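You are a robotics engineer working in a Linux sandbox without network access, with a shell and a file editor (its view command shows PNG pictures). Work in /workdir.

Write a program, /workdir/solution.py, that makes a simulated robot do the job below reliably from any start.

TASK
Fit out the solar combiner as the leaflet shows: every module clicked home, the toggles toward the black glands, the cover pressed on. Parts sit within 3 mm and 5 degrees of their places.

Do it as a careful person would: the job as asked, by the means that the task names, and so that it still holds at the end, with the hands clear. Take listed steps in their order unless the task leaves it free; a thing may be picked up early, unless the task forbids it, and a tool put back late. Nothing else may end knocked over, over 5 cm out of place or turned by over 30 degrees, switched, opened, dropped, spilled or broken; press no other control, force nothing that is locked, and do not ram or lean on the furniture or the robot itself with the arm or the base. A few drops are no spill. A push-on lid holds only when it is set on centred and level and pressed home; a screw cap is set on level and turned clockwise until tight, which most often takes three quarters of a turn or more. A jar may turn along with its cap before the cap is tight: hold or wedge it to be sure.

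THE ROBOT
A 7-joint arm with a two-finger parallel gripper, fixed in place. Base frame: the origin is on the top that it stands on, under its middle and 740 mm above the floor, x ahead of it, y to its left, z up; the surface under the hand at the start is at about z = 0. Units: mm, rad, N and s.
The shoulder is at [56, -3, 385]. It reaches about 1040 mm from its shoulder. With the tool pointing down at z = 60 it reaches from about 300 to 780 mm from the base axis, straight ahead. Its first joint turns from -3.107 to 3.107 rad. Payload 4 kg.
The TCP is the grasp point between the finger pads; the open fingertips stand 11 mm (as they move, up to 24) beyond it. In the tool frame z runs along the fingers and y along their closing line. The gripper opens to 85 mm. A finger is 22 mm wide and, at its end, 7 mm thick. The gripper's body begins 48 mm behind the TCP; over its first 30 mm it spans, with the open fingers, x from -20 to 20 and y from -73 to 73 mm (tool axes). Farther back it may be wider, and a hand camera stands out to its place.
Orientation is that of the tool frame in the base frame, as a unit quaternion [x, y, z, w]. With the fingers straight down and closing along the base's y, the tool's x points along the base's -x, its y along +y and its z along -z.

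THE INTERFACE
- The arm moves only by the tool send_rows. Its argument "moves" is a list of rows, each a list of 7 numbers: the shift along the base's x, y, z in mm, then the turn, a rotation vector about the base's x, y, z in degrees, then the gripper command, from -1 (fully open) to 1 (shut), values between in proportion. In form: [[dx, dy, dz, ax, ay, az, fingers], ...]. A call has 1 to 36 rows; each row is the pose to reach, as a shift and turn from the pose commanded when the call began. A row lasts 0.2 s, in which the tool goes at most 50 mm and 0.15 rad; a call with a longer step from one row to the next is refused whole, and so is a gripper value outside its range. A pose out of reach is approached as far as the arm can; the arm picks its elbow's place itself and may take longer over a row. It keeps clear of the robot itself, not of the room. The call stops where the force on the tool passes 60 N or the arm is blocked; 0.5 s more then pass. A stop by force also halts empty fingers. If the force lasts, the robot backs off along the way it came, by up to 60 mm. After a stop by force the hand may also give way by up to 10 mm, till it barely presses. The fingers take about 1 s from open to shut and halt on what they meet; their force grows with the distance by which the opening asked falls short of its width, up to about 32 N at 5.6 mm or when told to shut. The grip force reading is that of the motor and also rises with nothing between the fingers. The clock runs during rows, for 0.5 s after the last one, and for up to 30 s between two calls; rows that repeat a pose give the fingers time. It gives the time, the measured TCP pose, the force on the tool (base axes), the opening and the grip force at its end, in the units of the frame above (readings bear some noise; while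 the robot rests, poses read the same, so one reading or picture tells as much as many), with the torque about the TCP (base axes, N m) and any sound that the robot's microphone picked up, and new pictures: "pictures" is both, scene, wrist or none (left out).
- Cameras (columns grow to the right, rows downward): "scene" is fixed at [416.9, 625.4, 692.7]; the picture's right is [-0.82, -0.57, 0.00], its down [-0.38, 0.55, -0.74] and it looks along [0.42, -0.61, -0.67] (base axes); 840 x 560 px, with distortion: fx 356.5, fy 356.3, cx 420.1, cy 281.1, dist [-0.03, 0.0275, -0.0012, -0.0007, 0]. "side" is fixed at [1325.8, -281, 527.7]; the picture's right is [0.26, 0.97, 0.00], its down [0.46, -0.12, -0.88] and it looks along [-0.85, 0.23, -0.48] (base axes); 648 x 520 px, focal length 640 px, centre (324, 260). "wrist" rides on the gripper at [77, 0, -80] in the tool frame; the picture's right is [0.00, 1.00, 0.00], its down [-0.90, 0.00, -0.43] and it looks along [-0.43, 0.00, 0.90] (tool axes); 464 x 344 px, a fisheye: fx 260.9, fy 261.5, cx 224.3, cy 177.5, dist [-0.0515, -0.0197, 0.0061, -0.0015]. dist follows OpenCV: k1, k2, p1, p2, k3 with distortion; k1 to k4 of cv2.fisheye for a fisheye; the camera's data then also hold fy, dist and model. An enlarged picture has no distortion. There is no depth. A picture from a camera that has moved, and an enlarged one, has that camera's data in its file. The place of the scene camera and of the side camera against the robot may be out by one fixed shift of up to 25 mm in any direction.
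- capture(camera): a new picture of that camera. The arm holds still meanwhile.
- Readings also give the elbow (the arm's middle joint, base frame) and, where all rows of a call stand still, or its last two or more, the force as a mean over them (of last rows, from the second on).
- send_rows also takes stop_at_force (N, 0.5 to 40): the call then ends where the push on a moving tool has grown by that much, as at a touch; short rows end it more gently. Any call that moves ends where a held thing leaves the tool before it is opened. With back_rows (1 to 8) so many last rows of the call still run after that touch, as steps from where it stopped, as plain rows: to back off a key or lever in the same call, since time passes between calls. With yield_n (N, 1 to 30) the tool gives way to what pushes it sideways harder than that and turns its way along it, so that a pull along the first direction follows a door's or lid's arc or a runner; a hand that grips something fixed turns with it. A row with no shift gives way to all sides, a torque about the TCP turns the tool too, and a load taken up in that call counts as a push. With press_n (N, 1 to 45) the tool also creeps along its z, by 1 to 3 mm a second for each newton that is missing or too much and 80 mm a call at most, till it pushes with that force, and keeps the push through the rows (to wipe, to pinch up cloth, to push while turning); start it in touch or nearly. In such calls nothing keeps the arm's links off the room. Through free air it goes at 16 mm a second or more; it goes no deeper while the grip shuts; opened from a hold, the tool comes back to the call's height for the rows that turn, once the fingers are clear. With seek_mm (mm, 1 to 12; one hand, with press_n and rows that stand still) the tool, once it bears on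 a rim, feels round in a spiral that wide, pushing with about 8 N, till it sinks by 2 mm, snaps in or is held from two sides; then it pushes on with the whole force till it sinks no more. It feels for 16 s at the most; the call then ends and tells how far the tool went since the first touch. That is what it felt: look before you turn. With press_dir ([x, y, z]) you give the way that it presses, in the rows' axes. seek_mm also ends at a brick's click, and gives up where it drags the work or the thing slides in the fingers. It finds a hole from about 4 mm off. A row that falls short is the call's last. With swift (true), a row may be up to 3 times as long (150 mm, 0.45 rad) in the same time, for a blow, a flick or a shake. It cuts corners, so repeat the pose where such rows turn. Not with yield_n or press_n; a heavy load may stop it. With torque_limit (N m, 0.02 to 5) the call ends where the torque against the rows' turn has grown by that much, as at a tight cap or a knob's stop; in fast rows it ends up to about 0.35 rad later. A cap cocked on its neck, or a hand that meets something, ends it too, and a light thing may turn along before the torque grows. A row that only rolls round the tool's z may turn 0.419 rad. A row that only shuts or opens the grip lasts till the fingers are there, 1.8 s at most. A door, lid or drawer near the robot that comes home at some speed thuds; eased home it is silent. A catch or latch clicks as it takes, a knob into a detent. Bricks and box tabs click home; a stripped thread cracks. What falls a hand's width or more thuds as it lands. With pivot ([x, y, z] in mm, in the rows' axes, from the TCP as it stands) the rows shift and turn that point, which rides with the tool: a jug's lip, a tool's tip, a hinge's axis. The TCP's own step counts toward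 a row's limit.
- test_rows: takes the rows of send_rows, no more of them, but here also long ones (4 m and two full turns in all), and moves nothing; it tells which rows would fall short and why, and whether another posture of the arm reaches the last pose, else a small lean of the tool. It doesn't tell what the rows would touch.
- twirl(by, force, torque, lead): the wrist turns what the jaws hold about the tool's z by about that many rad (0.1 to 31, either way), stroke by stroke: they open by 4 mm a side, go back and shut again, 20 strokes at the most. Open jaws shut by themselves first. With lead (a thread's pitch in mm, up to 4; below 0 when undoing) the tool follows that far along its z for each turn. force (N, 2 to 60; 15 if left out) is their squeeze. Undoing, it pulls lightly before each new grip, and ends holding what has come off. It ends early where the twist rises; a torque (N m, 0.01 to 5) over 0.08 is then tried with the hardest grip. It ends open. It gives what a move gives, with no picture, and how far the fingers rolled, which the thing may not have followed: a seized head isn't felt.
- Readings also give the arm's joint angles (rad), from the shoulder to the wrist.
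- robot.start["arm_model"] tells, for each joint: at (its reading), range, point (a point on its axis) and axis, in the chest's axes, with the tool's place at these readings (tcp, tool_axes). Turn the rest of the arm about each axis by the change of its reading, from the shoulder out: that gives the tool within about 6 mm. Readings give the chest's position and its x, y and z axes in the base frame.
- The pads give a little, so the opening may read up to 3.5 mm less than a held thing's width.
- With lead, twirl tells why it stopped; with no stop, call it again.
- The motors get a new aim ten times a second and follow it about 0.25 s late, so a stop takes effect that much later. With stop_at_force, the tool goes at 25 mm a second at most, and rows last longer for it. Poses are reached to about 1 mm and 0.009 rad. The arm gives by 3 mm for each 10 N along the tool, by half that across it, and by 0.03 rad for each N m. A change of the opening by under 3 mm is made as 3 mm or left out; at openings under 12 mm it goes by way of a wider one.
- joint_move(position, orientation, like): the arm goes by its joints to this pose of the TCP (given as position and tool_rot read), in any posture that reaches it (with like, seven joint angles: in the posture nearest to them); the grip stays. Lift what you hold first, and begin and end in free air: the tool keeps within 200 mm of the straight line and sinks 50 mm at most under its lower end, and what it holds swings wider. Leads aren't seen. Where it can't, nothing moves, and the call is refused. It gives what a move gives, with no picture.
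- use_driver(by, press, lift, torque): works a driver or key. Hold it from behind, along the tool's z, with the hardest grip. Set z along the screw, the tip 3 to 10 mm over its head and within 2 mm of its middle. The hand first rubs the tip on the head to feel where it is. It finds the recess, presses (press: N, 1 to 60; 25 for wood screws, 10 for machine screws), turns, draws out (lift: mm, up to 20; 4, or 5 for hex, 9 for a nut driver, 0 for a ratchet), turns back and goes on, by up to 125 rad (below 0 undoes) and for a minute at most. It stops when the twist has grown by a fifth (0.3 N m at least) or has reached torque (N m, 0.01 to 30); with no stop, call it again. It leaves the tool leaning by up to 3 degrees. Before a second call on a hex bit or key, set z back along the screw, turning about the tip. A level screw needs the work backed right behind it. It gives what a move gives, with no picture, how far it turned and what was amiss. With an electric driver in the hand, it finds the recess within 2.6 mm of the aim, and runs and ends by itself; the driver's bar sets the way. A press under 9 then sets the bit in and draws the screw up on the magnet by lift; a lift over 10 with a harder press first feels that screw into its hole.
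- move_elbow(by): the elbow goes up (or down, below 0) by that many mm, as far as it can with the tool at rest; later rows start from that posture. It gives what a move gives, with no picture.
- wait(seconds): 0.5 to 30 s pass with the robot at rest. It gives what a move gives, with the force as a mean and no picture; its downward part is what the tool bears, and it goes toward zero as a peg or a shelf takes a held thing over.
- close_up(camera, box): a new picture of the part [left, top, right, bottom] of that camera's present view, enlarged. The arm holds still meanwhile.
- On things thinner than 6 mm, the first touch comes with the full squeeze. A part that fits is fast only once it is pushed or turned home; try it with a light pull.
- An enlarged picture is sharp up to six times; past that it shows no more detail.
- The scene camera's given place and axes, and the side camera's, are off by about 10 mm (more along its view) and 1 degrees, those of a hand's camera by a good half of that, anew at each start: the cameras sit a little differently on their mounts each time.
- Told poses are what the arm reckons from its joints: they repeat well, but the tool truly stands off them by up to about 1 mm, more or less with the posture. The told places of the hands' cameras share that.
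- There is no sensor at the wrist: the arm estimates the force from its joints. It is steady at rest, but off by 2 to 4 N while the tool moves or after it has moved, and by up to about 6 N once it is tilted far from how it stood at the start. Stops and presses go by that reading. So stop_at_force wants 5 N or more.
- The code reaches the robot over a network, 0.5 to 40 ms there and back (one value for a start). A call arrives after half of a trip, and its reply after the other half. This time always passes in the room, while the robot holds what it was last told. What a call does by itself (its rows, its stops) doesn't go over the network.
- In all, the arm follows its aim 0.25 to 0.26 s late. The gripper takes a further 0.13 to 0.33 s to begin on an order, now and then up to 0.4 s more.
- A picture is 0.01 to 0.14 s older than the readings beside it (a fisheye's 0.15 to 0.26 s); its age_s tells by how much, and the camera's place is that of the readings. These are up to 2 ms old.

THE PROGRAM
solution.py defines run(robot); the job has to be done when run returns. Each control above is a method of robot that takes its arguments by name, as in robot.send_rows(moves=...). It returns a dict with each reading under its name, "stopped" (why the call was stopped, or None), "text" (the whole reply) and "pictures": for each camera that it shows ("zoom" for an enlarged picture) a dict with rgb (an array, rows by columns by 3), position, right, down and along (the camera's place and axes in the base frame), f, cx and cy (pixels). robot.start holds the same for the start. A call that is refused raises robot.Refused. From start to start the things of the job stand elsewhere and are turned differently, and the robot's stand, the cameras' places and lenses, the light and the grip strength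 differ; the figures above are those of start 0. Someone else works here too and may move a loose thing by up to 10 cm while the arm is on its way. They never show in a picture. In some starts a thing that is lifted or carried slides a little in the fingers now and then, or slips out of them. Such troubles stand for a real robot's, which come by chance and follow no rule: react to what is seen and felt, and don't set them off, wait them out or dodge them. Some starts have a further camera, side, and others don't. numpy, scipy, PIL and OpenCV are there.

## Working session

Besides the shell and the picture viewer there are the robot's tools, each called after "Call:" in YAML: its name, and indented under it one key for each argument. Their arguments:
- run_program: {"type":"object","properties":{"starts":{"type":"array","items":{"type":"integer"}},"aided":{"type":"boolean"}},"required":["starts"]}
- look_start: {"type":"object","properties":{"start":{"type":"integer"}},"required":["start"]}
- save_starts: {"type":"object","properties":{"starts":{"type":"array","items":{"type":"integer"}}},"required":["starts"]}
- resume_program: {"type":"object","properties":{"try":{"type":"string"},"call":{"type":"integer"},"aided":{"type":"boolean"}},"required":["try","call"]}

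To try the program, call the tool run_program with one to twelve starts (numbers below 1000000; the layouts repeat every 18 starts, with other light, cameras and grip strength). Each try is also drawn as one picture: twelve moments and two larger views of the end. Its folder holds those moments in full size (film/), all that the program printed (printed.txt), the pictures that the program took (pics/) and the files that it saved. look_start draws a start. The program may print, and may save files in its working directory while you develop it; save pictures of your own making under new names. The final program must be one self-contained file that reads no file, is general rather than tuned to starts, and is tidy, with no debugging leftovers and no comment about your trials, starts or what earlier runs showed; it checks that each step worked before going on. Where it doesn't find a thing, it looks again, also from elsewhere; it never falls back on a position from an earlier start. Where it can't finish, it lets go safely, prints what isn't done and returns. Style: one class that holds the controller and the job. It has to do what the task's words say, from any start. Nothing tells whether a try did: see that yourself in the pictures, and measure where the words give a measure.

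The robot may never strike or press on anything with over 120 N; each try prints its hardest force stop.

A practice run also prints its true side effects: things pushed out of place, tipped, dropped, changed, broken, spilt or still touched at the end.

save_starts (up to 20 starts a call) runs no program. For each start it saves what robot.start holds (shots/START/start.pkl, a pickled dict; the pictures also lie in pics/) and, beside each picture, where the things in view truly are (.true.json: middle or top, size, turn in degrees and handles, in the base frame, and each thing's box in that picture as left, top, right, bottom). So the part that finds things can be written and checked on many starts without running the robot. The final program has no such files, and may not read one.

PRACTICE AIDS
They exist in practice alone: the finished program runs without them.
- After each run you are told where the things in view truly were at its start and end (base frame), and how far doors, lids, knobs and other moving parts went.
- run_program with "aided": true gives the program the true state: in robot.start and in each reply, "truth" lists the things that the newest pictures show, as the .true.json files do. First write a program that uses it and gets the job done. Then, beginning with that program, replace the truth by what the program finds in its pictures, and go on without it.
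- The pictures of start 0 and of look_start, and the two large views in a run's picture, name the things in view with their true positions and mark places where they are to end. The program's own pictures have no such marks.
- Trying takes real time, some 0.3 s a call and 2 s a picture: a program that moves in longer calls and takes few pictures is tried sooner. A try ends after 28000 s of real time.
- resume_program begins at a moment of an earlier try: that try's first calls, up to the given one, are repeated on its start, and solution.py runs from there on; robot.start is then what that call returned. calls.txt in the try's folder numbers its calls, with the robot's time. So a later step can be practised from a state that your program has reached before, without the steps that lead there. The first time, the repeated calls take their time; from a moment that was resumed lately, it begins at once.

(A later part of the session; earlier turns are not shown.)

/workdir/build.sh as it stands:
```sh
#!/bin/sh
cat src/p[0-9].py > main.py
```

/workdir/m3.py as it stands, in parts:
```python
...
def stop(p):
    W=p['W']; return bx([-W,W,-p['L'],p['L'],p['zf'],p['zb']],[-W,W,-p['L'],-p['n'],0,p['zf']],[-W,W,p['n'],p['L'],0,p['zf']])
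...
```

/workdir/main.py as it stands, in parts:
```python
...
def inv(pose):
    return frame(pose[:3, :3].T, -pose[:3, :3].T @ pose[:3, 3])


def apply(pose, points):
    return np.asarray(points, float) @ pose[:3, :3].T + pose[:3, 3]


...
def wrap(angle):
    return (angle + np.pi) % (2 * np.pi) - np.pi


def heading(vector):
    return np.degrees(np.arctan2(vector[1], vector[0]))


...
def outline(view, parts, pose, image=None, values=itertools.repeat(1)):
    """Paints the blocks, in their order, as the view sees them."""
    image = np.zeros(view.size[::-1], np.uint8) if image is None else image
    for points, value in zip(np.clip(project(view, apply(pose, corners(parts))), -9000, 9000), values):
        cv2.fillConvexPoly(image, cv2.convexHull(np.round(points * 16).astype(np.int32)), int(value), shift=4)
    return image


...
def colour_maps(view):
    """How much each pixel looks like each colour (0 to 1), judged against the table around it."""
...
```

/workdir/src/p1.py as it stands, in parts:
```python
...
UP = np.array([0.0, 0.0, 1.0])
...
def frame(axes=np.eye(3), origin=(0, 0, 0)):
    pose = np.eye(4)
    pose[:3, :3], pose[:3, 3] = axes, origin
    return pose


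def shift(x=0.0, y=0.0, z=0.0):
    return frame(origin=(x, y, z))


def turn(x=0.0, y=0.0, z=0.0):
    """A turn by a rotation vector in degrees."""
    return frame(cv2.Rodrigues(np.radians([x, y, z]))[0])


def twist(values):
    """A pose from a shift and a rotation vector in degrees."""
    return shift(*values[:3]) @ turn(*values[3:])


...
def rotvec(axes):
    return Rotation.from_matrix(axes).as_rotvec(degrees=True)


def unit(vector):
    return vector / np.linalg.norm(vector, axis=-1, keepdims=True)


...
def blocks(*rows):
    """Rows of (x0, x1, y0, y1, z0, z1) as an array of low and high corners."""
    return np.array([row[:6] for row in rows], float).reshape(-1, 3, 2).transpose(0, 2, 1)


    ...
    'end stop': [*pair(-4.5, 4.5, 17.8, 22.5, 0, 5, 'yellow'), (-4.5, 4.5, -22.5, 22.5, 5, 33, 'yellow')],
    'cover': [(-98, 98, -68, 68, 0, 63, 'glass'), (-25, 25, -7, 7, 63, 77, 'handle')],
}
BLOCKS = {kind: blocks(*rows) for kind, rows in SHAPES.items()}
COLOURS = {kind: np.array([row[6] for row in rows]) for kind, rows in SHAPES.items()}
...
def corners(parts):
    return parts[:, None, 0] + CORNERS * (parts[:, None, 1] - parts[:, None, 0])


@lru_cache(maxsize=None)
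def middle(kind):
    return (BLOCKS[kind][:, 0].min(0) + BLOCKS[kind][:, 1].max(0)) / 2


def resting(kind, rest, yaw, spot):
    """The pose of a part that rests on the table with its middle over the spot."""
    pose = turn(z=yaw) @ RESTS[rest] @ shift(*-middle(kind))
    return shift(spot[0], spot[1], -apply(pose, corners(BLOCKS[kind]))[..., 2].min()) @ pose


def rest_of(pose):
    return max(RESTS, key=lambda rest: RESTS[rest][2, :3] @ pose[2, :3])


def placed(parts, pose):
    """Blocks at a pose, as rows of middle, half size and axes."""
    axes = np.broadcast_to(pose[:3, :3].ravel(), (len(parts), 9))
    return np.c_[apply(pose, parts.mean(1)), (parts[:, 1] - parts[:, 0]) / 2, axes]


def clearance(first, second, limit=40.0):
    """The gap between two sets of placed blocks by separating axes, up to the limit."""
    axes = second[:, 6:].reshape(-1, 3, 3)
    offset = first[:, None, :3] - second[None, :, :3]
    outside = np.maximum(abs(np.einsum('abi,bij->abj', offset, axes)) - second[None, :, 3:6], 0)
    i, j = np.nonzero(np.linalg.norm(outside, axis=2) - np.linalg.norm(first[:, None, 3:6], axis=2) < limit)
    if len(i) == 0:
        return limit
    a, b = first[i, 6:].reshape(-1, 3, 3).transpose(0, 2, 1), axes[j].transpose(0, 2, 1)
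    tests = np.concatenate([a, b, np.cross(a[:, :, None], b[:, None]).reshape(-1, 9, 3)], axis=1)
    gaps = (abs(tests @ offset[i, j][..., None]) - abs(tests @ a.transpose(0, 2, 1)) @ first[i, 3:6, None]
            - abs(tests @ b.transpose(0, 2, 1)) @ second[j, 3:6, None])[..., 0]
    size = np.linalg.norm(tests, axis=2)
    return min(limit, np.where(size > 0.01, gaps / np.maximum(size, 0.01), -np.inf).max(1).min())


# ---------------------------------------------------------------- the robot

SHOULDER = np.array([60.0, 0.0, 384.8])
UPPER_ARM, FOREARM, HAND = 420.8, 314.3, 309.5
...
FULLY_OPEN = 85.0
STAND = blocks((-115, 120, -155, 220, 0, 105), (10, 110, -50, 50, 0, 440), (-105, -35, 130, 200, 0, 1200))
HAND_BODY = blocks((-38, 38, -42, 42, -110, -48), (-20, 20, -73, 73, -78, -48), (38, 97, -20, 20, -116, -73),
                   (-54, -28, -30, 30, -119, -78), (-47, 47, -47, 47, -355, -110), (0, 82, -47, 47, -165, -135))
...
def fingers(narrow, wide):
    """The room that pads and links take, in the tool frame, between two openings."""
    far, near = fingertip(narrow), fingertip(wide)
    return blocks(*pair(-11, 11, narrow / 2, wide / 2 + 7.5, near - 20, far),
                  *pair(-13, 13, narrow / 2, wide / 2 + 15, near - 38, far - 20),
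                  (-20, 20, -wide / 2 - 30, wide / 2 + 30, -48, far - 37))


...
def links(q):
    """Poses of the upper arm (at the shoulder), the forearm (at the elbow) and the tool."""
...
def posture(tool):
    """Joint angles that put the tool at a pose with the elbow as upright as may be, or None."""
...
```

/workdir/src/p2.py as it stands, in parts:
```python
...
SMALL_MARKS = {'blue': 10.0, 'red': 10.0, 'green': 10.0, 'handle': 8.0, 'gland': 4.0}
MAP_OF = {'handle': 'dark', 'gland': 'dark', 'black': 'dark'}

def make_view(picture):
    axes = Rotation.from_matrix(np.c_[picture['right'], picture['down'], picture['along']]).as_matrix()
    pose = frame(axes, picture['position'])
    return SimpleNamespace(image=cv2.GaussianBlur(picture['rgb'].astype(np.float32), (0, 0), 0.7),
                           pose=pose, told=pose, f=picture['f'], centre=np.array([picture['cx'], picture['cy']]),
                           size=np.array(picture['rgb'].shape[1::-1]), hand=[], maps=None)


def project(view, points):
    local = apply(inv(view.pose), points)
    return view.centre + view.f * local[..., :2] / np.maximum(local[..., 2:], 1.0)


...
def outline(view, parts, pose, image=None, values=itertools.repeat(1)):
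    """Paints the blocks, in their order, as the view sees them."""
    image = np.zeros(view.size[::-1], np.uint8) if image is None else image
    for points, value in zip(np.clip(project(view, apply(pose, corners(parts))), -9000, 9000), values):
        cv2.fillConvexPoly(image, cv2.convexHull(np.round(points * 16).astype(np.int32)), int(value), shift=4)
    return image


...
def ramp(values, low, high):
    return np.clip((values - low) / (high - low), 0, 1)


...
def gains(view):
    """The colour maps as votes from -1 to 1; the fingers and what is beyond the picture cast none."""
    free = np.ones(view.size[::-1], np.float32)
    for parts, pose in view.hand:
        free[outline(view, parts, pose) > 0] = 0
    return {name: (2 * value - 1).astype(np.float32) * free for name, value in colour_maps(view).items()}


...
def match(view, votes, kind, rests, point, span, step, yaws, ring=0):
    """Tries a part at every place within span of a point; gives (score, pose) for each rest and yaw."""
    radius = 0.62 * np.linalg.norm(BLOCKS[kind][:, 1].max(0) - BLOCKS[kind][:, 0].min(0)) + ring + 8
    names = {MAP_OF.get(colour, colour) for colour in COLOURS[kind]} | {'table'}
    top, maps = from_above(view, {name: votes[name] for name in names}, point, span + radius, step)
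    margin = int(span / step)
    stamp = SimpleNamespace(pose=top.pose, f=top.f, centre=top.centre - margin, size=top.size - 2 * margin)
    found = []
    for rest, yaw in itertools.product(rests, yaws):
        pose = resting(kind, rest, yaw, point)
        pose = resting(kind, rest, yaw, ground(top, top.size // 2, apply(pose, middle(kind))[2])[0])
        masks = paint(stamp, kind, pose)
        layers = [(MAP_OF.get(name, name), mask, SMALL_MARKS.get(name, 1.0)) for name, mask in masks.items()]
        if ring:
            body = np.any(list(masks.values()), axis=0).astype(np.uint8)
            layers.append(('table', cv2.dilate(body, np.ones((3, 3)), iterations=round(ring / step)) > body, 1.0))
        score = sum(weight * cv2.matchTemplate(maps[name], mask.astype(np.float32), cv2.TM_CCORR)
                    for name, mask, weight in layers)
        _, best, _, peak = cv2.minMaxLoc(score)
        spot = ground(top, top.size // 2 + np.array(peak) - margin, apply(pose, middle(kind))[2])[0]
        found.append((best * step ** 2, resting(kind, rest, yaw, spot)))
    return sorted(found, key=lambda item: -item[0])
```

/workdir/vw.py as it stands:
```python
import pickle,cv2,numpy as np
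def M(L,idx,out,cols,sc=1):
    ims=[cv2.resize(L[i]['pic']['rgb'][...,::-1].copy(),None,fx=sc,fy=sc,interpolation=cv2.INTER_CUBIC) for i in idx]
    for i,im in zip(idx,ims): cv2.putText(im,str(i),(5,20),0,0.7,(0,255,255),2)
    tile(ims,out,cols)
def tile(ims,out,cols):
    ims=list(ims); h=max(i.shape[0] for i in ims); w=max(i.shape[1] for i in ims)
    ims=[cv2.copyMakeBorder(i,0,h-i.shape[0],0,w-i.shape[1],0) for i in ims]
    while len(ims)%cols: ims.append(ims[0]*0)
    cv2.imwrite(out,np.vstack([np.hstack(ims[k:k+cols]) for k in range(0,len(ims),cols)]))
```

View /workdir/v/a.png

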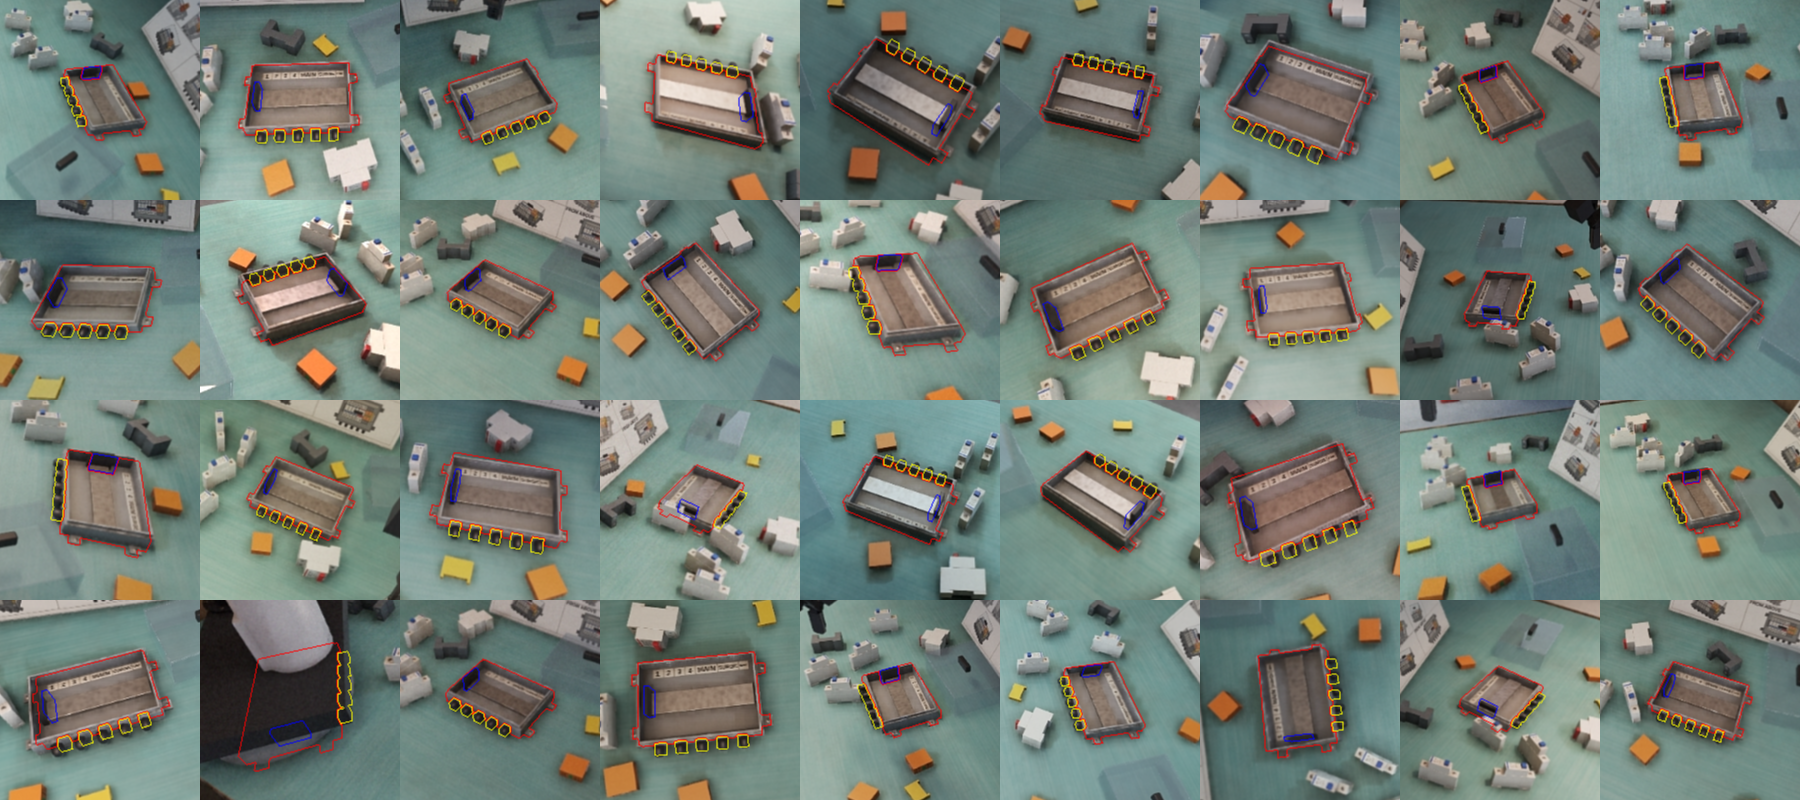

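```bash
cd /workdir && cat > chk.py <<'E'
import pickle,json
from main import *
B=pickle.load(open('boxes.pkl','rb')); B[28]=B[10]
from collections import defaultdict
D=defaultdict(list)
for s in range(36):
    for t in json.load(open(f'shots/{s}/pics/000_scene.true.json'))['things']:
        D[t['name']].append([*apply(inv(B[s]),t['centre'])[:2],np.hypot(t['centre'][0]-60,t['centre'][1]),np.degrees(wrap(np.radians(t['yaw']-heading(B[s][:3,0]))))])
    D['robot'].append([*apply(inv(B[s]),[60,0,0])[:2],np.hypot(B[s][0,3]-60,B[s][1,3]),0])
for k,v in D.items(): print(k,np.min(v,0).round(),np.max(v,0).round())
E
python3 chk.py; grep -rhi "short" runs/00*/printed.txt | cut -c1-400 | head -5
```

```text
string breaker [-363. -196.  148.  -40.] [-20.  86. 884.  41.]
main isolator [-404. -247.  355. -174.] [ 96. 184. 834. 162.]
surge base [-427. -210.  187. -163.] [ 29. 236. 872. 161.]
surge cartridge [-135. -229.  196. -174.] [349. 163. 731. 175.]
end stop [ -59. -235.  234. -172.] [390. 145. 801. 163.]
clear cover [ -16. -161.  212. -180.] [317. 161. 744. 118.]
leaflet [-136.  292.  373.   -8.] [ 77. 386. 673.  18.]
robot [-471. -114.  414.    0.] [488. 347. 562.   0.]
```

```bash
cd /workdir/src && python3 - <<'E'
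s=open('p1.py').read()
s=s.replace("""(-25, 25, -7, 7, 63, 77, 'handle')],
""","""(-25, 25, -7, 7, 63, 77, 'handle')],
    'leaflet foot': [(-210, 210, 0, 70, 0, 1, 'white')],
""")
s=s.replace("""STAND = blocks((-115, 120, -155, 220, 0, 105), (10, 110, -50, 50, 0, 440), (-105, -35, 130, 200, 0, 1200))
""","""STAND = blocks((-115, 120, -155, 220, 0, 105), (-105, -35, 130, 200, 105, 1200),
               *[(10, 110, -50, 50, z, z + 85) for z in range(105, 440, 85)])
DOWN = frame(np.diag([1.0, -1.0, -1.0]))
""")
open('p1.py','w').write(s)
s=open('p2.py').read()
s=s.replace("""    for points, value in zip(np.clip(project(view, apply(pose, corners(parts))), -9000, 9000), values):
        cv2.fillConvexPoly(image, cv2.convexHull(np.round(points * 16).astype(np.int32)), int(value), shift=4)
""","""    points = apply(pose, corners(parts))
    ahead = ((points - view.pose[:3, 3]) @ view.pose[:3, 2]).min(1) > 10
    for pixels, shown, value in zip(project(view, points), ahead, values):
        if shown:
            cv2.fillConvexPoly(image, cv2.convexHull(np.round(pixels * 16).astype(np.int32)), int(value), shift=4)
""")
s=s.replace("hand=[], maps=None","screens=[], maps=None").replace("in view.hand:","in view.screens:")
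s=s.replace("the fingers and what is beyond the picture cast none","pixels behind the view's screens cast none")
s=s.replace("iterations=round(ring / step)) > body, 1.0))","iterations=round(ring / step)) > body, 2.0))")
s+='''
@lru_cache(maxsize=None)
def edges(kind):
    """A part's edges in short pieces: middles, half vectors, the two face normals, rounding."""
    parts, pieces = BLOCKS[kind], []
    step = 14 if kind in ('box', 'cover') else 6
    for (low, high), colour in zip(parts, COLOURS[kind]):
        for axis, ends in itertools.product(range(3), itertools.product((-1, 1), repeat=2)):
            length = high[axis] - low[axis]
            if length < 3 or colour == 'gland':
                continue
            along, first, second = np.roll(np.eye(3), -axis, axis=0) * [[1], [ends[0]], [ends[1]]]
            count = int(np.ceil(length / step))
            for k in range(count):
                point = (low + high) / 2 + (high - low) * ((first + second) / 2 + along * ((k + 0.5) / count - 0.5))
                probes = point + 0.04 * np.array([first + second, first - second, second - first])
                filled = ((probes[:, None] > parts[:, 0]) & (probes[:, None] < parts[:, 1])).all(2).any(1)
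                if not filled.any() or (filled[0] and filled.sum() == 2):
                    rounding = 0 if filled.any() else ROUNDING.get(colour, 0.8)
                    pieces.append((point, along * length / count / 2, first, second, rounding))
    return [np.array(column) for column in zip(*pieces)]


def hidden(points, eye, parts):
    """Which points are screened from the eye by the blocks, all in one frame."""
    ray = eye - points
    ray = np.where(abs(ray) < 1e-9, 1e-9, ray)[:, None]
    first, second = (parts[:, 0] + 0.02 - points[:, None]) / ray, (parts[:, 1] - 0.02 - points[:, None]) / ray
    enter, leave = np.minimum(first, second).max(2), np.maximum(first, second).min(2)
    return ((enter < leave) & (leave > 1e-4) & (enter < 1)).any(1)


def trace(view, kind, pose, reach, others):
    """Looks for each visible piece of edge within reach of where the pose puts it.

    Gives the pieces' middles (part frame), the normals of the planes through the camera in
    which they were seen (base frame), their strengths and the size of a pixel there.
    """
    points, halves, first, second, rounding = edges(kind)
    eye = apply(inv(pose), view.pose[:3, 3])
    world = apply(pose, points)
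    pixels = project(view, world)
    run = project(view, apply(pose, points + halves)) - pixels
    seen = (pixels > 6).all(1) & (pixels < view.size - 7).all(1) & (np.linalg.norm(run, axis=1) > 1.2)
    for parts, place in [(BLOCKS[kind][COLOURS[kind] != 'glass'], pose), *view.screens, *others]:
        seen[seen] = ~hidden(apply(inv(place), world[seen]), apply(inv(place), view.pose[:3, 3]), parts)
    if not seen.any():
        return np.zeros((0, 3)), np.zeros((0, 3)), np.zeros(0), np.zeros(0)
    points, halves, first, second, rounding, pixels, run, world = (
        column[seen] for column in (points, halves, first, second, rounding, pixels, run, world))
    grain = np.linalg.norm(points - eye, axis=1) / view.f
    normal = unit(np.cross(halves, points - eye))
    a, b = (normal * first).sum(1, keepdims=True), (normal * second).sum(1, keepdims=True)
    inward = np.where(a * b > 0, normal * np.sign(a + b) - first - second, -0.29 * (first + second))
    points = points + inward * rounding[:, None]

    span = max(1.5, reach / np.median(grain))
    steps = np.arange(-span - 1.5, span + 1.6, 0.5)
    across = unit(run[:, ::-1] * [-1, 1])
    grid = (pixels[:, None, None] + across[:, None, None] * steps[:, None, None]
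            + run[:, None, None] * np.linspace(-0.75, 0.75, 7)[:, None])
    samples = cv2.remap(view.image, grid.reshape(len(pixels), -1, 2).astype(np.float32), None, cv2.INTER_LINEAR,
                        borderMode=cv2.BORDER_REPLICATE).reshape(len(pixels), len(steps), 7, 3).mean(2)
    slope = np.linalg.norm(samples[:, 2:] - samples[:, :-2], axis=2)
    peaks = (slope[:, 1:-1] >= slope[:, 2:]) & (slope[:, 1:-1] > slope[:, :-2])
    merit = np.sqrt(slope[:, 1:-1]) * peaks * np.exp(-(steps[2:-2] / span) ** 2)
    best, row = merit.argmax(1), np.arange(len(pixels))
    before, peak, after = slope[row, best], slope[row, best + 1], slope[row, best + 2]
    offset = steps[best + 2] + 0.25 * np.clip((before - after) / np.minimum(before - 2 * peak + after, -1e-6), -1, 1)
    found = (pixels + across * offset[:, None] - view.centre) / view.f
    planes = unit(np.c_[across, -(across * found).sum(1)]) @ view.pose[:3, :3].T
    return points, planes, ramp(peak, 1.5, 12) * (merit.max(1) > 0), grain


def fit(views, kind, pose, spread, reach, others=(), axes=np.eye(3), expected=None):
    """Moves a pose until the part's edges lie on those in the views.

    Spread is how far it may well be from the expected pose, along and about the axes (mm, degrees).
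    Gives the pose and the share of the visible edges that were found there.
    """
    expected = pose if expected is None else expected
    scale = np.r_[1, 1, 1, [np.pi / 180] * 3]
    firmness = 1 / (np.array(spread) * scale) ** 2
    last = False
    while not last:
        traces = [trace(view, kind, pose, reach, others) for view in views]
        eyes = np.concatenate([np.tile(view.pose[:3, 3], (len(t[0]), 1)) for view, t in zip(views, traces)])
        points, planes, strength, grain = (np.concatenate(column) for column in zip(*traces))
        if len(points) < 8:
            return pose, 0.0
        noise = 0.1 + 0.4 * grain
        last = reach < 2.5 * np.median(noise)
        for _ in range(3):
            world, pivot = apply(pose, points), apply(pose, middle(kind))
            miss = ((world - eyes) * planes).sum(1)
            weight = strength / (1 + (miss / np.maximum(noise, reach / 3)) ** 2) / (3 * noise) ** 2
            slopes = np.c_[planes @ axes, np.cross(world - pivot, planes) @ axes]
            drift = np.r_[(pivot - apply(expected, middle(kind))) @ axes,
                          rotvec(pose[:3, :3] @ expected[:3, :3].T) @ axes] * scale
            step = -np.linalg.solve(slopes.T * weight @ slopes + np.diag(firmness),
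                                    slopes.T @ (weight * miss) + firmness * drift)
            pose = frame(axes, pivot) @ twist(step / scale) @ inv(frame(axes, pivot)) @ pose
        reach *= 0.65
    miss = ((apply(pose, points) - eyes) * planes).sum(1)
    return pose, np.mean((abs(miss) < 2 * noise) * ramp(strength, 0, 0.25))

'''
s=s.replace("MAP_OF = {","ROUNDING = {'case': 0.5, 'handle': 2.0, 'glass': 0.0, 'green': 0.0}\nMAP_OF = {")
open('p2.py','w').write(s)
E
cat > p3.py <<'E'

# ---------------------------------------------------------------- the job

ON_TABLE = (8, 8, 0.4, 0.15, 0.15, 10)
CARRY_HEIGHT = 100.0


class Trouble(Exception):
    """A step went wrong; it may be tried again after a new look."""


class Fitter:
    """Drives the arm and fits out the box."""

    def __init__(self, robot):
        self.robot = robot
        self.reading = robot.start
        self.aim = self.tool
        self.width = FULLY_OPEN
        self.lens = robot.start['pictures']['wrist']
        self.camera = inv(self.tool) @ make_view(self.lens).pose
        self.mount = np.eye(4)
        self.box = None
        self.loose, self.seated, self.held = [], [], None
        self.fixed = np.r_[placed(STAND, np.eye(4)), placed(
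            blocks((-50, 50, -50, 50, -50, 50)), shift(*robot.start['pictures']['scene']['position']))]

    # ------------------------------------------------------------ moving

    @property
    def tool(self):
        return frame(Rotation.from_quat(self.reading['tool_rot']).as_matrix(), self.reading['position'])

    def move(self, goal, step=30.0, hold=1, **options):
        """Goes straight to a pose; tells whether it got there without a stop."""
        change = np.r_[goal[:3, 3] - self.aim[:3, 3], rotvec(goal[:3, :3] @ self.aim[:3, :3].T)]
        count = int(np.ceil(max(np.linalg.norm(change[:3]) / step, np.linalg.norm(change[3:]) / 5, 1)))
        rows = [[*(change * min(k / count, 1)).tolist(), 1 - 2 * self.width / FULLY_OPEN]
                for k in range(1, min(count + hold, 36) + 1)]
        self.reading = self.robot.send_rows(moves=rows, **options)
        arrived = count <= 36 and not self.reading['stopped'] and 'short' not in self.reading['text']
        self.aim = goal if arrived else self.tool
        return arrived

    def set_fingers(self, width):
        self.width = float(np.clip(width, 0, FULLY_OPEN))
        self.move(self.aim, hold=0)

    def body(self, q, tool, narrow, wide):
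        """The forearm and the hand as placed blocks."""
        return np.r_[placed(blocks((-48, 48, -55, 55, -45, FOREARM)), links(q)[1]),
                     placed(np.r_[HAND_BODY, fingers(narrow, wide)], tool)]

    def travel_room(self, q, tool=None):
        """The gap round the arm and its load in a posture, when all that is on the table counts as tall."""
        tool = links(q)[2] if tool is None else tool
        moving = self.body(q, tool, 0, FULLY_OPEN)
        if self.held:
            moving = np.r_[moving, placed(BLOCKS[self.held.kind], tool @ self.held.pose)]
        table = placed(blocks((-2000, 2000, -2000, 2000, -100, CARRY_HEIGHT - 20)), np.eye(4))
        return clearance(moving, np.r_[self.fixed, table])

    def raised(self, pose, rise):
        """A reachable pose that is higher by the rise, if need be nearer or farther; or None."""
        outward = unit((pose[:3, 3] - SHOULDER) * [1, 1, 0])
        for reach in (0, -25, 25, -50, 50, -90, 90):
            higher = shift(*(outward * reach + UP * rise)) @ pose
            if posture(higher) is not None:
                return higher
        return None

    def route(self, goal):
        """Poses to pass by joint moves so that the arm keeps clear, ending at the goal; or None."""
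        start = np.array(self.reading['joint angles'])
        rises = sorted(itertools.product((0, 50, 130, 240), repeat=2), key=lambda r: sum(r) + 60 * np.count_nonzero(r))
        margin = min(18, self.travel_room(start) - 4, self.travel_room(posture(goal)) - 4)
        for first, second in rises:
            way = [self.raised(pose, rise) for pose, rise in ((self.aim, first), (goal, second)) if rise] + [goal]
            if any(pose is None for pose in way):
                continue
            stops, q = [], start
            for pose in way:
                end = posture(pose)
                path = np.linspace(q, end, 3 + int(abs(end - q).max() / 0.15))
                if any(self.travel_room(between) < margin for between in path[1:-1]):
                    break
                stops += self.split(q, end) + [(pose, end)]
                q = end
            else:
                return stops
        return None

    def split(self, start, end):
        """Stops on a joint move that keep each leg close to a straight line."""
        path = np.array([links(q)[2][:3, 3] for q in np.linspace(start, end, 9)])
        bow = np.linalg.norm(path - np.linspace(path[0], path[-1], 9), axis=1).max()
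        if bow < 150 and path[:, 2].min() > min(path[0, 2], path[-1, 2]) - 35:
            return []
        half = (start + end) / 2
        return self.split(start, half) + [(links(half)[2], half)] + self.split(half, end)

    def travel(self, goal):
        """Goes through free air to a pose above all that is on the table."""
        stops = None if posture(goal) is None else self.route(goal)
        if stops is None:
            raise Trouble('no free way for the arm')
        for pose, q in stops:
            try:
                self.reading = self.robot.joint_move(position=pose[:3, 3].tolist(), like=q.tolist(),
                                                     orientation=Rotation.from_matrix(pose[:3, :3]).as_quat().tolist())
            except self.robot.Refused as refusal:
                raise Trouble(f'a move was refused ({refusal})') from None
            if self.reading['stopped'] or np.linalg.norm(self.tool[:3, 3] - pose[:3, 3]) > 8:
                self.aim = self.tool
                raise Trouble(f"a move was stopped ({self.reading['stopped']})")
            self.aim = pose

    # ------------------------------------------------------------ looking

    def picture(self, point, radius):
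        """An enlarged wrist picture round a point, with the hand and the stand as its screens."""
        self.reading = self.robot.wait(seconds=0.5)
        local = apply(inv(self.tool @ self.camera @ self.mount), point)
        angle = np.arctan2(np.hypot(*local[:2]), local[2])
        centre = np.array([self.lens['cx'], self.lens['cy']]) + self.lens['f'] * angle * unit(local[:2] + 1e-9)
        half = self.lens['f'] * np.arctan2(radius, np.linalg.norm(local))
        size = self.lens['rgb'].shape[1::-1]
        centre = np.clip(centre, 30, np.array(size) - 30)
        box = np.r_[np.maximum(centre - half, 0), np.minimum(centre + half, size)].astype(int).tolist()
        view = make_view(self.robot.close_up(camera='wrist', box=box)['pictures']['zoom'])
        view.pose = view.told @ self.mount
        opening = np.clip(self.reading['opening'], 0, FULLY_OPEN)
        view.screens = [(fingers(opening, opening + 2), self.tool), (STAND, np.eye(4))]
        return view

    def viewpoint(self, point, yaw, tilt, distance):
        """The tool pose from which the camera sees a point in the part of its picture above the fingers."""
        pose = turn(z=yaw) @ turn(y=tilt) @ DOWN
        sight = pose[:3, :3] @ unit(np.array([-0.18, 0, 1]))
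        return shift(*(point - distance * sight - apply(pose, self.camera[:3, 3]))) @ pose, sight

    def look(self, point, radius, distance, sight=-UP):
        """Takes a picture of a point, as nearly along the sight as the arm can."""
        now = np.array(self.reading['joint angles'])
        options = []
        for yaw, tilt, extra in itertools.product(range(0, 360, 20), (-55, -40, -25, -10, 5, 20, 35), (0, 90)):
            pose, line = self.viewpoint(np.array(point, float), yaw, tilt, distance + extra)
            q = posture(pose)
            if q is not None:
                off = np.arccos(np.clip(line @ sight, -1, 1))
                options.append((6 * off + 0.25 * abs(q - now).max() + 0.01 * (extra + abs(tilt)), q, pose))
        options = (pose for _, q, pose in sorted(options, key=lambda o: o[0]) if self.travel_room(q, pose) >= 20)
        for pose in itertools.islice(options, 4):
            try:
                self.travel(pose)
                return self.picture(point, radius)
            except Trouble:
                continue
        raise Trouble('no place to look from')

    def match_box(self, view, point, span, yaws):
        """The box in one view: its pose there and how well its edges agree."""
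        guesses = match(view, gains(view), 'box', ['upright'], point, span, 2.5, yaws, ring=12)
        other_way = [g for g in guesses if g[1][:3, 0] @ guesses[0][1][:3, 0] < 0][:1]
        return max((fit([view], 'box', pose, (10, 10, 8, 1, 1, 4), 4) for _, pose in guesses[:2] + other_way),
                   key=lambda result: result[1])

    def box_guesses(self):
        """Places where the box may be: as the fixed cameras see it, then all over the table."""
        for camera in ('scene', 'side'):
            if camera in self.robot.start['pictures']:
                height, width = self.robot.start['pictures'][camera]['rgb'].shape[:2]
                view = make_view(self.robot.close_up(camera=camera, box=[0, 0, width, height])['pictures']['zoom'])
                view.screens = [(STAND, np.eye(4))]
                found = match(view, gains(view), 'box', ['upright'], np.array([450, 0, 15.0]), 550, 5,
                              range(0, 360, 6), ring=20)
                yield found[0][1][:3, 3]
        for angle in (0, 25, -25, 50, -50, 75, -75):
            yield apply(turn(z=angle), [480, 0, 0]) + SHOULDER * [1, 1, 0]

    def find_box(self):
        """Finds the box, and from views all round it also how the wrist camera truly sits."""
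        for guess in self.box_guesses():
            try:
                view = self.look(guess + 15 * UP, 200, 430)
            except Trouble:
                continue
            box, support = self.match_box(view, guess + 15 * UP, 120, range(0, 360, 4))
            if support > 0.45:
                break
        else:
            raise Trouble('the box was not found')
        self.box = box
        self.find_leaflet()
        centre, sightings = box[:3, 3] * [1, 1, 0] + 15 * UP, []
        for roll, tilt, distance in ((-140, 12, 270), (-70, -32, 290), (-40, 15, 270), (0, -10, 380),
                                     (40, 15, 270), (70, -32, 290), (140, 12, 270)):
            pose, _ = self.viewpoint(centre, heading(centre - SHOULDER) + roll, tilt, distance)
            if posture(pose) is None or self.travel_room(posture(pose), pose) < 20:
                continue
            try:
                self.travel(pose)
            except Trouble:
                continue
            view = self.picture(centre, 135)
            seen, support = self.match_box(view, centre, 25, heading(box[:3, 0]) + np.arange(-3, 3.1, 1))
            if support > 0.45:
                sightings.append((view.told, inv(view.told) @ seen))
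        if len(sightings) < 3:
            raise Trouble('too few good views of the box')
        level = shift(*centre[:2]) @ turn(z=heading(box[:3, 0]))
        marks = corners(blocks((-70, 70, -45, 45, 5, 30)))[0]

        def misses(x):
            gaps = [apply(told @ twist(x[:6]) @ seen, marks) - apply(level @ twist(x[6:]), marks)
                    for told, seen in sightings]
            return np.r_[np.ravel(gaps) / 1.5, x / [6, 6, 6, 1, 1, 1, 20, 20, 0.5, 0.1, 0.1, 3]]

        best = least_squares(misses, np.zeros(12), loss='soft_l1').x
        self.mount, self.box = twist(best[:6]), level @ twist(best[6:])

    def find_leaflet(self):
        """Notes the leaning leaflet and the wall behind it as obstacles."""
        behind = apply(self.box, [0, 260, 0])
        view = self.look(apply(self.box, [0, 220, 0]), 330, 470, unit(0.4 * self.box[:3, 1] - UP))
        view.screens.append((BLOCKS['box'], self.box))
        _, foot = match(view, gains(view), 'leaflet foot', ['upright'], behind, 200, 5,
                        heading(self.box[:3, 0]) + np.arange(-40, 41, 2), ring=30)[0]
        self.leaflet = foot
        self.fixed = np.r_[self.fixed, placed(blocks((-220, 220, -10, 150, -20, 325)), foot @ turn(x=-30))]

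E
cd .. && ./build.sh && cat > solution.py <<'E'
import sys; sys.path.insert(0,'/workdir')
import pickle,time
from main import *
import main
class Dev(Fitter):
    views=[]
    def picture(s,point,radius):
        v=super().picture(point,radius); s.views.append(v); return v
    def match_box(s,*a):
        r=super().match_box(*a); print('box',r[0][:3,3].round(1),round(heading(r[0][:3,0]),2),round(r[1],2),s.reading['time_s']); return r
class Tap:
    def __init__(s,r): s.r=r; s.truth=[]; s.rgb=[]
    def __getattr__(s,n):
        f=getattr(s.r,n)
        if n!='close_up': return f
        def g(**k):
            r=f(**k)
            if k['camera']=='wrist': s.truth.append(r.get('truth')); s.rgb.append(r['pictures']['zoom']['rgb'])
            return r
        return g
def run(robot):
    t=Tap(robot); d=Dev(t)
    try:
        d.find_box()
        print('mount',d.mount[:3,3].round(2),rotvec(d.mount[:3,:3]).round(2),'box',d.box[:3,3].round(2),rotvec((turn(z=-heading(d.box[:3,0]))@d.box)[:3,:3]).round(2),heading(d.box[:3,0]).round(2))
        print('leaflet',d.leaflet[:3,3].round(),heading(d.leaflet[:3,0]).round())
        n=len(d.views)
        for x,y in [(-320,-130),(-320,120),(-100,120),(-100,-130),(120,-130),(120,120),(320,120),(320,-130)]:
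            try: d.look(apply(d.box,[x,y,20]),200,400)
            except Trouble as e: print(x,y,e)
        print(d.reading['time_s'])
    finally:
        for v,rgb in zip(d.views,t.rgb): v.image=None; v.maps=None; v.rgb=rgb
        pickle.dump(dict(views=d.views,truth=t.truth,box=d.box,mount=d.mount,leaflet=d.leaflet,n=n),open('log.pkl','wb'))
E
```

```text
(no output)
```

Call:
run_program:
  starts: [14,10]
  aided: true

```text
start 14: the program ran to its end; ended at 77 s after 49 calls; force stops 0; side effects: none; picture: runs/011_start14/film.png
truly, at the start (base frame, mm): string breaker middle [601.0, 485.0, 36.0], turned 176.0 degrees; string breaker middle [631.0, 269.0, 36.0], turned 146.0 degrees; string breaker middle [737.0, 390.0, 36.0], turned -169.0 degrees; string breaker middle [806.0, 416.0, 36.0], turned 143.0 degrees; main isolator middle [429.0, 525.0, 18.0], turned 56.0 degrees; surge base middle [774.0, 224.0, 18.0], turned -53.0 degrees; surge cartridge middle [358.0, 167.0, 9.0], turned 42.0 degrees; surge cartridge middle [244.0, 553.0, 9.0], turned 147.0 degrees; end stop middle [536.0, 538.0, 5.0], turned 59.0 degrees; clear cover middle [196.0, 343.0, 39.0], turned 3.0 degrees
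truly, at the end (base frame, mm): string breaker middle [601.0, 485.0, 36.0], turned 176.0 degrees; string breaker middle [631.0, 269.0, 36.0], turned 146.0 degrees; string breaker middle [737.0, 390.0, 36.0], turned -169.0 degrees; string breaker middle [806.0, 416.0, 36.0], turned 143.0 degrees; main isolator middle [429.0, 525.0, 18.0], turned 56.0 degrees; surge base middle [774.0, 224.0, 18.0], turned -53.0 degrees; surge cartridge middle [358.0, 167.0, 9.0], turned 42.0 degrees; surge cartridge middle [244.0, 553.0, 9.0], turned 147.0 degrees; end stop middle [536.0, 538.0, 5.0], turned 59.0 degrees; clear cover middle [196.0, 343.0, 39.0], turned 3.0 degrees
box [481.5 337.4  -1.5] 179.95 0.74 5.0
box [ 4.764e+02  3.485e+02 -2.000e-01] 179.88 0.88 19.8
box [475.9 343.   -2. ] 179.96 0.88 24.3
box [477.6 334.8  -0.7] 179.51 0.63 31.1
box [480.  340.2  -1.6] 179.85 0.97 34.6
box [483.5 341.7  -0.7] 179.81 0.84 38.1
box [481.8 347.3   1.8] 179.3 0.7 44.7
mount [-5.36 -1.33 -1.08] [0.16 0.27 0.05] box [ 4.7991e+02  3.4434e+02 -4.4000e-01] [-0.02 -0.05 -0.  ] 179.83
leaflet [444. 299.   0.] 140.0
76.8

start 10: the program ran to its end; ended at 70 s after 49 calls; force stops 0; side effects: none; picture: runs/011_start10/film.png
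truly, at the start (base frame, mm): string breaker middle [477.0, 34.0, 36.0], turned 77.0 degrees; string breaker middle [355.0, 57.0, 36.0], turned 46.0 degrees; string breaker middle [438.0, -51.0, 36.0], turned 15.0 degrees; string breaker middle [207.0, -20.0, 36.0], turned 70.0 degrees; main isolator middle [311.0, 251.0, 18.0], turned 11.0 degrees; surge base middle [154.0, 184.0, 18.0], turned 53.0 degrees; surge cartridge middle [603.0, 158.0, 9.0], turned 175.0 degrees; surge cartridge middle [403.0, 325.0, 9.0], turned -114.0 degrees; end stop middle [676.0, 266.0, 5.0], turned -32.0 degrees; clear cover middle [617.0, 446.0, 39.0], turned 48.0 degrees
truly, at the end (base frame, mm): string breaker middle [477.0, 34.0, 36.0], turned 77.0 degrees; string breaker middle [355.0, 57.0, 36.0], turned 46.0 degrees; string breaker middle [438.0, -51.0, 36.0], turned 15.0 degrees; string breaker middle [207.0, -20.0, 36.0], turned 70.0 degrees; main isolator middle [311.0, 251.0, 18.0], turned 11.0 degrees; surge base middle [154.0, 184.0, 18.0], turned 53.0 degrees; surge cartridge middle [603.0, 158.0, 9.0], turned 175.0 degrees; surge cartridge middle [403.0, 325.0, 9.0], turned -114.0 degrees; end stop middle [676.0, 266.0, 5.0], turned -32.0 degrees; clear cover middle [617.0, 446.0, 39.0], turned 48.0 degrees
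box [460.6 202.6   0. ] 44.64 0.92 4.0
box [460.2 201.5   1.9] 44.77 0.94 13.9
box [4.621e+02 1.826e+02 3.000e-01] 44.59 0.86 20.2
box [470.1 184.1   0.7] 44.68 0.77 23.6
box [476.8 189.6   2.5] 44.77 0.64 26.8
box [ 4.813e+02  1.919e+02 -4.000e-01] 44.65 0.92 34.2
box [474.9 204.4   2.1] 44.77 0.92 38.9
mount [-11.23  -4.77  -0.51] [-0.21  0.19 -0.43] box [ 4.6872e+02  1.9460e+02 -1.4000e-01] [ 0.   -0.02  0.  ] 45.16
leaflet [417. 307.   0.] 43.0
70.3
```

```bash
cd /workdir && cat > dv.py <<'E'
import pickle,time,glob
from main import *
from vw import tile
np.set_printoptions(precision=2,suppress=True,linewidth=160)
def load(run):
    L=pickle.load(open(glob.glob(f'/workdir/runs/{run}/log.pkl')[0],'rb'))
    for v in L['views']: v.image=cv2.GaussianBlur(v.rgb.astype(np.float32),(0,0),.7)
    return L
def draw(v,items,sc=1,tag='',screens=True):
    im=cv2.resize(v.rgb[...,::-1].copy(),None,fx=sc,fy=sc,interpolation=cv2.INTER_CUBIC)
    if screens:
        for parts,pose in v.screens:
            m=cv2.resize(outline(v,parts,pose),None,fx=sc,fy=sc); cv2.drawContours(im,cv2.findContours(m,0,1)[0],-1,(255,0,255))
    for kind,pose,*c in items:
        P,H=edges(kind)[:2]; ok=~hidden(P,apply(inv(pose),v.pose[:3,3]),BLOCKS[kind][COLOURS[kind]!='glass'])
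        for a,b in zip(project(v,apply(pose,(P-H*.6)[ok])),project(v,apply(pose,(P+H*.6)[ok]))):
            if abs(np.r_[a,b]).max()<3000: cv2.line(im,tuple((((a+.5)*sc-.5)*16).astype(int)),tuple((((b+.5)*sc-.5)*16).astype(int)),c[0] if c else (0,0,255),1,cv2.LINE_AA,4)
    cv2.putText(im,str(tag),(5,20),0,.6,(0,255,255),2)
    return im
def mapim(v):
    m=colour_maps(v); C=dict(table=(90,90,0),white=(255,255,255),dark=(140,0,140),orange=(0,120,255),yellow=(0,255,255),blue=(255,0,0),red=(0,0,255),green=(0,255,0),glass=(170,130,60))
    im=np.zeros(v.rgb.shape,np.float32)
    for k,c in C.items(): im=im*(1-m[k][...,None])+m[k][...,None]*np.array(c)
    return im.astype(np.uint8)
E
cat > t2.py <<'E'
from dv import *
ims=[]
for r in ('011_start14','011_start10'):
    L=load(r)
    for i in range(L['n']):
        v=L['views'][i]; v.pose=v.told@L['mount']; ims.append(draw(v,[('box',L['box'])],tag=i))
tile(ims,'v/a.png',4)
E
python3 t2.py
```

```text
(no output)
```

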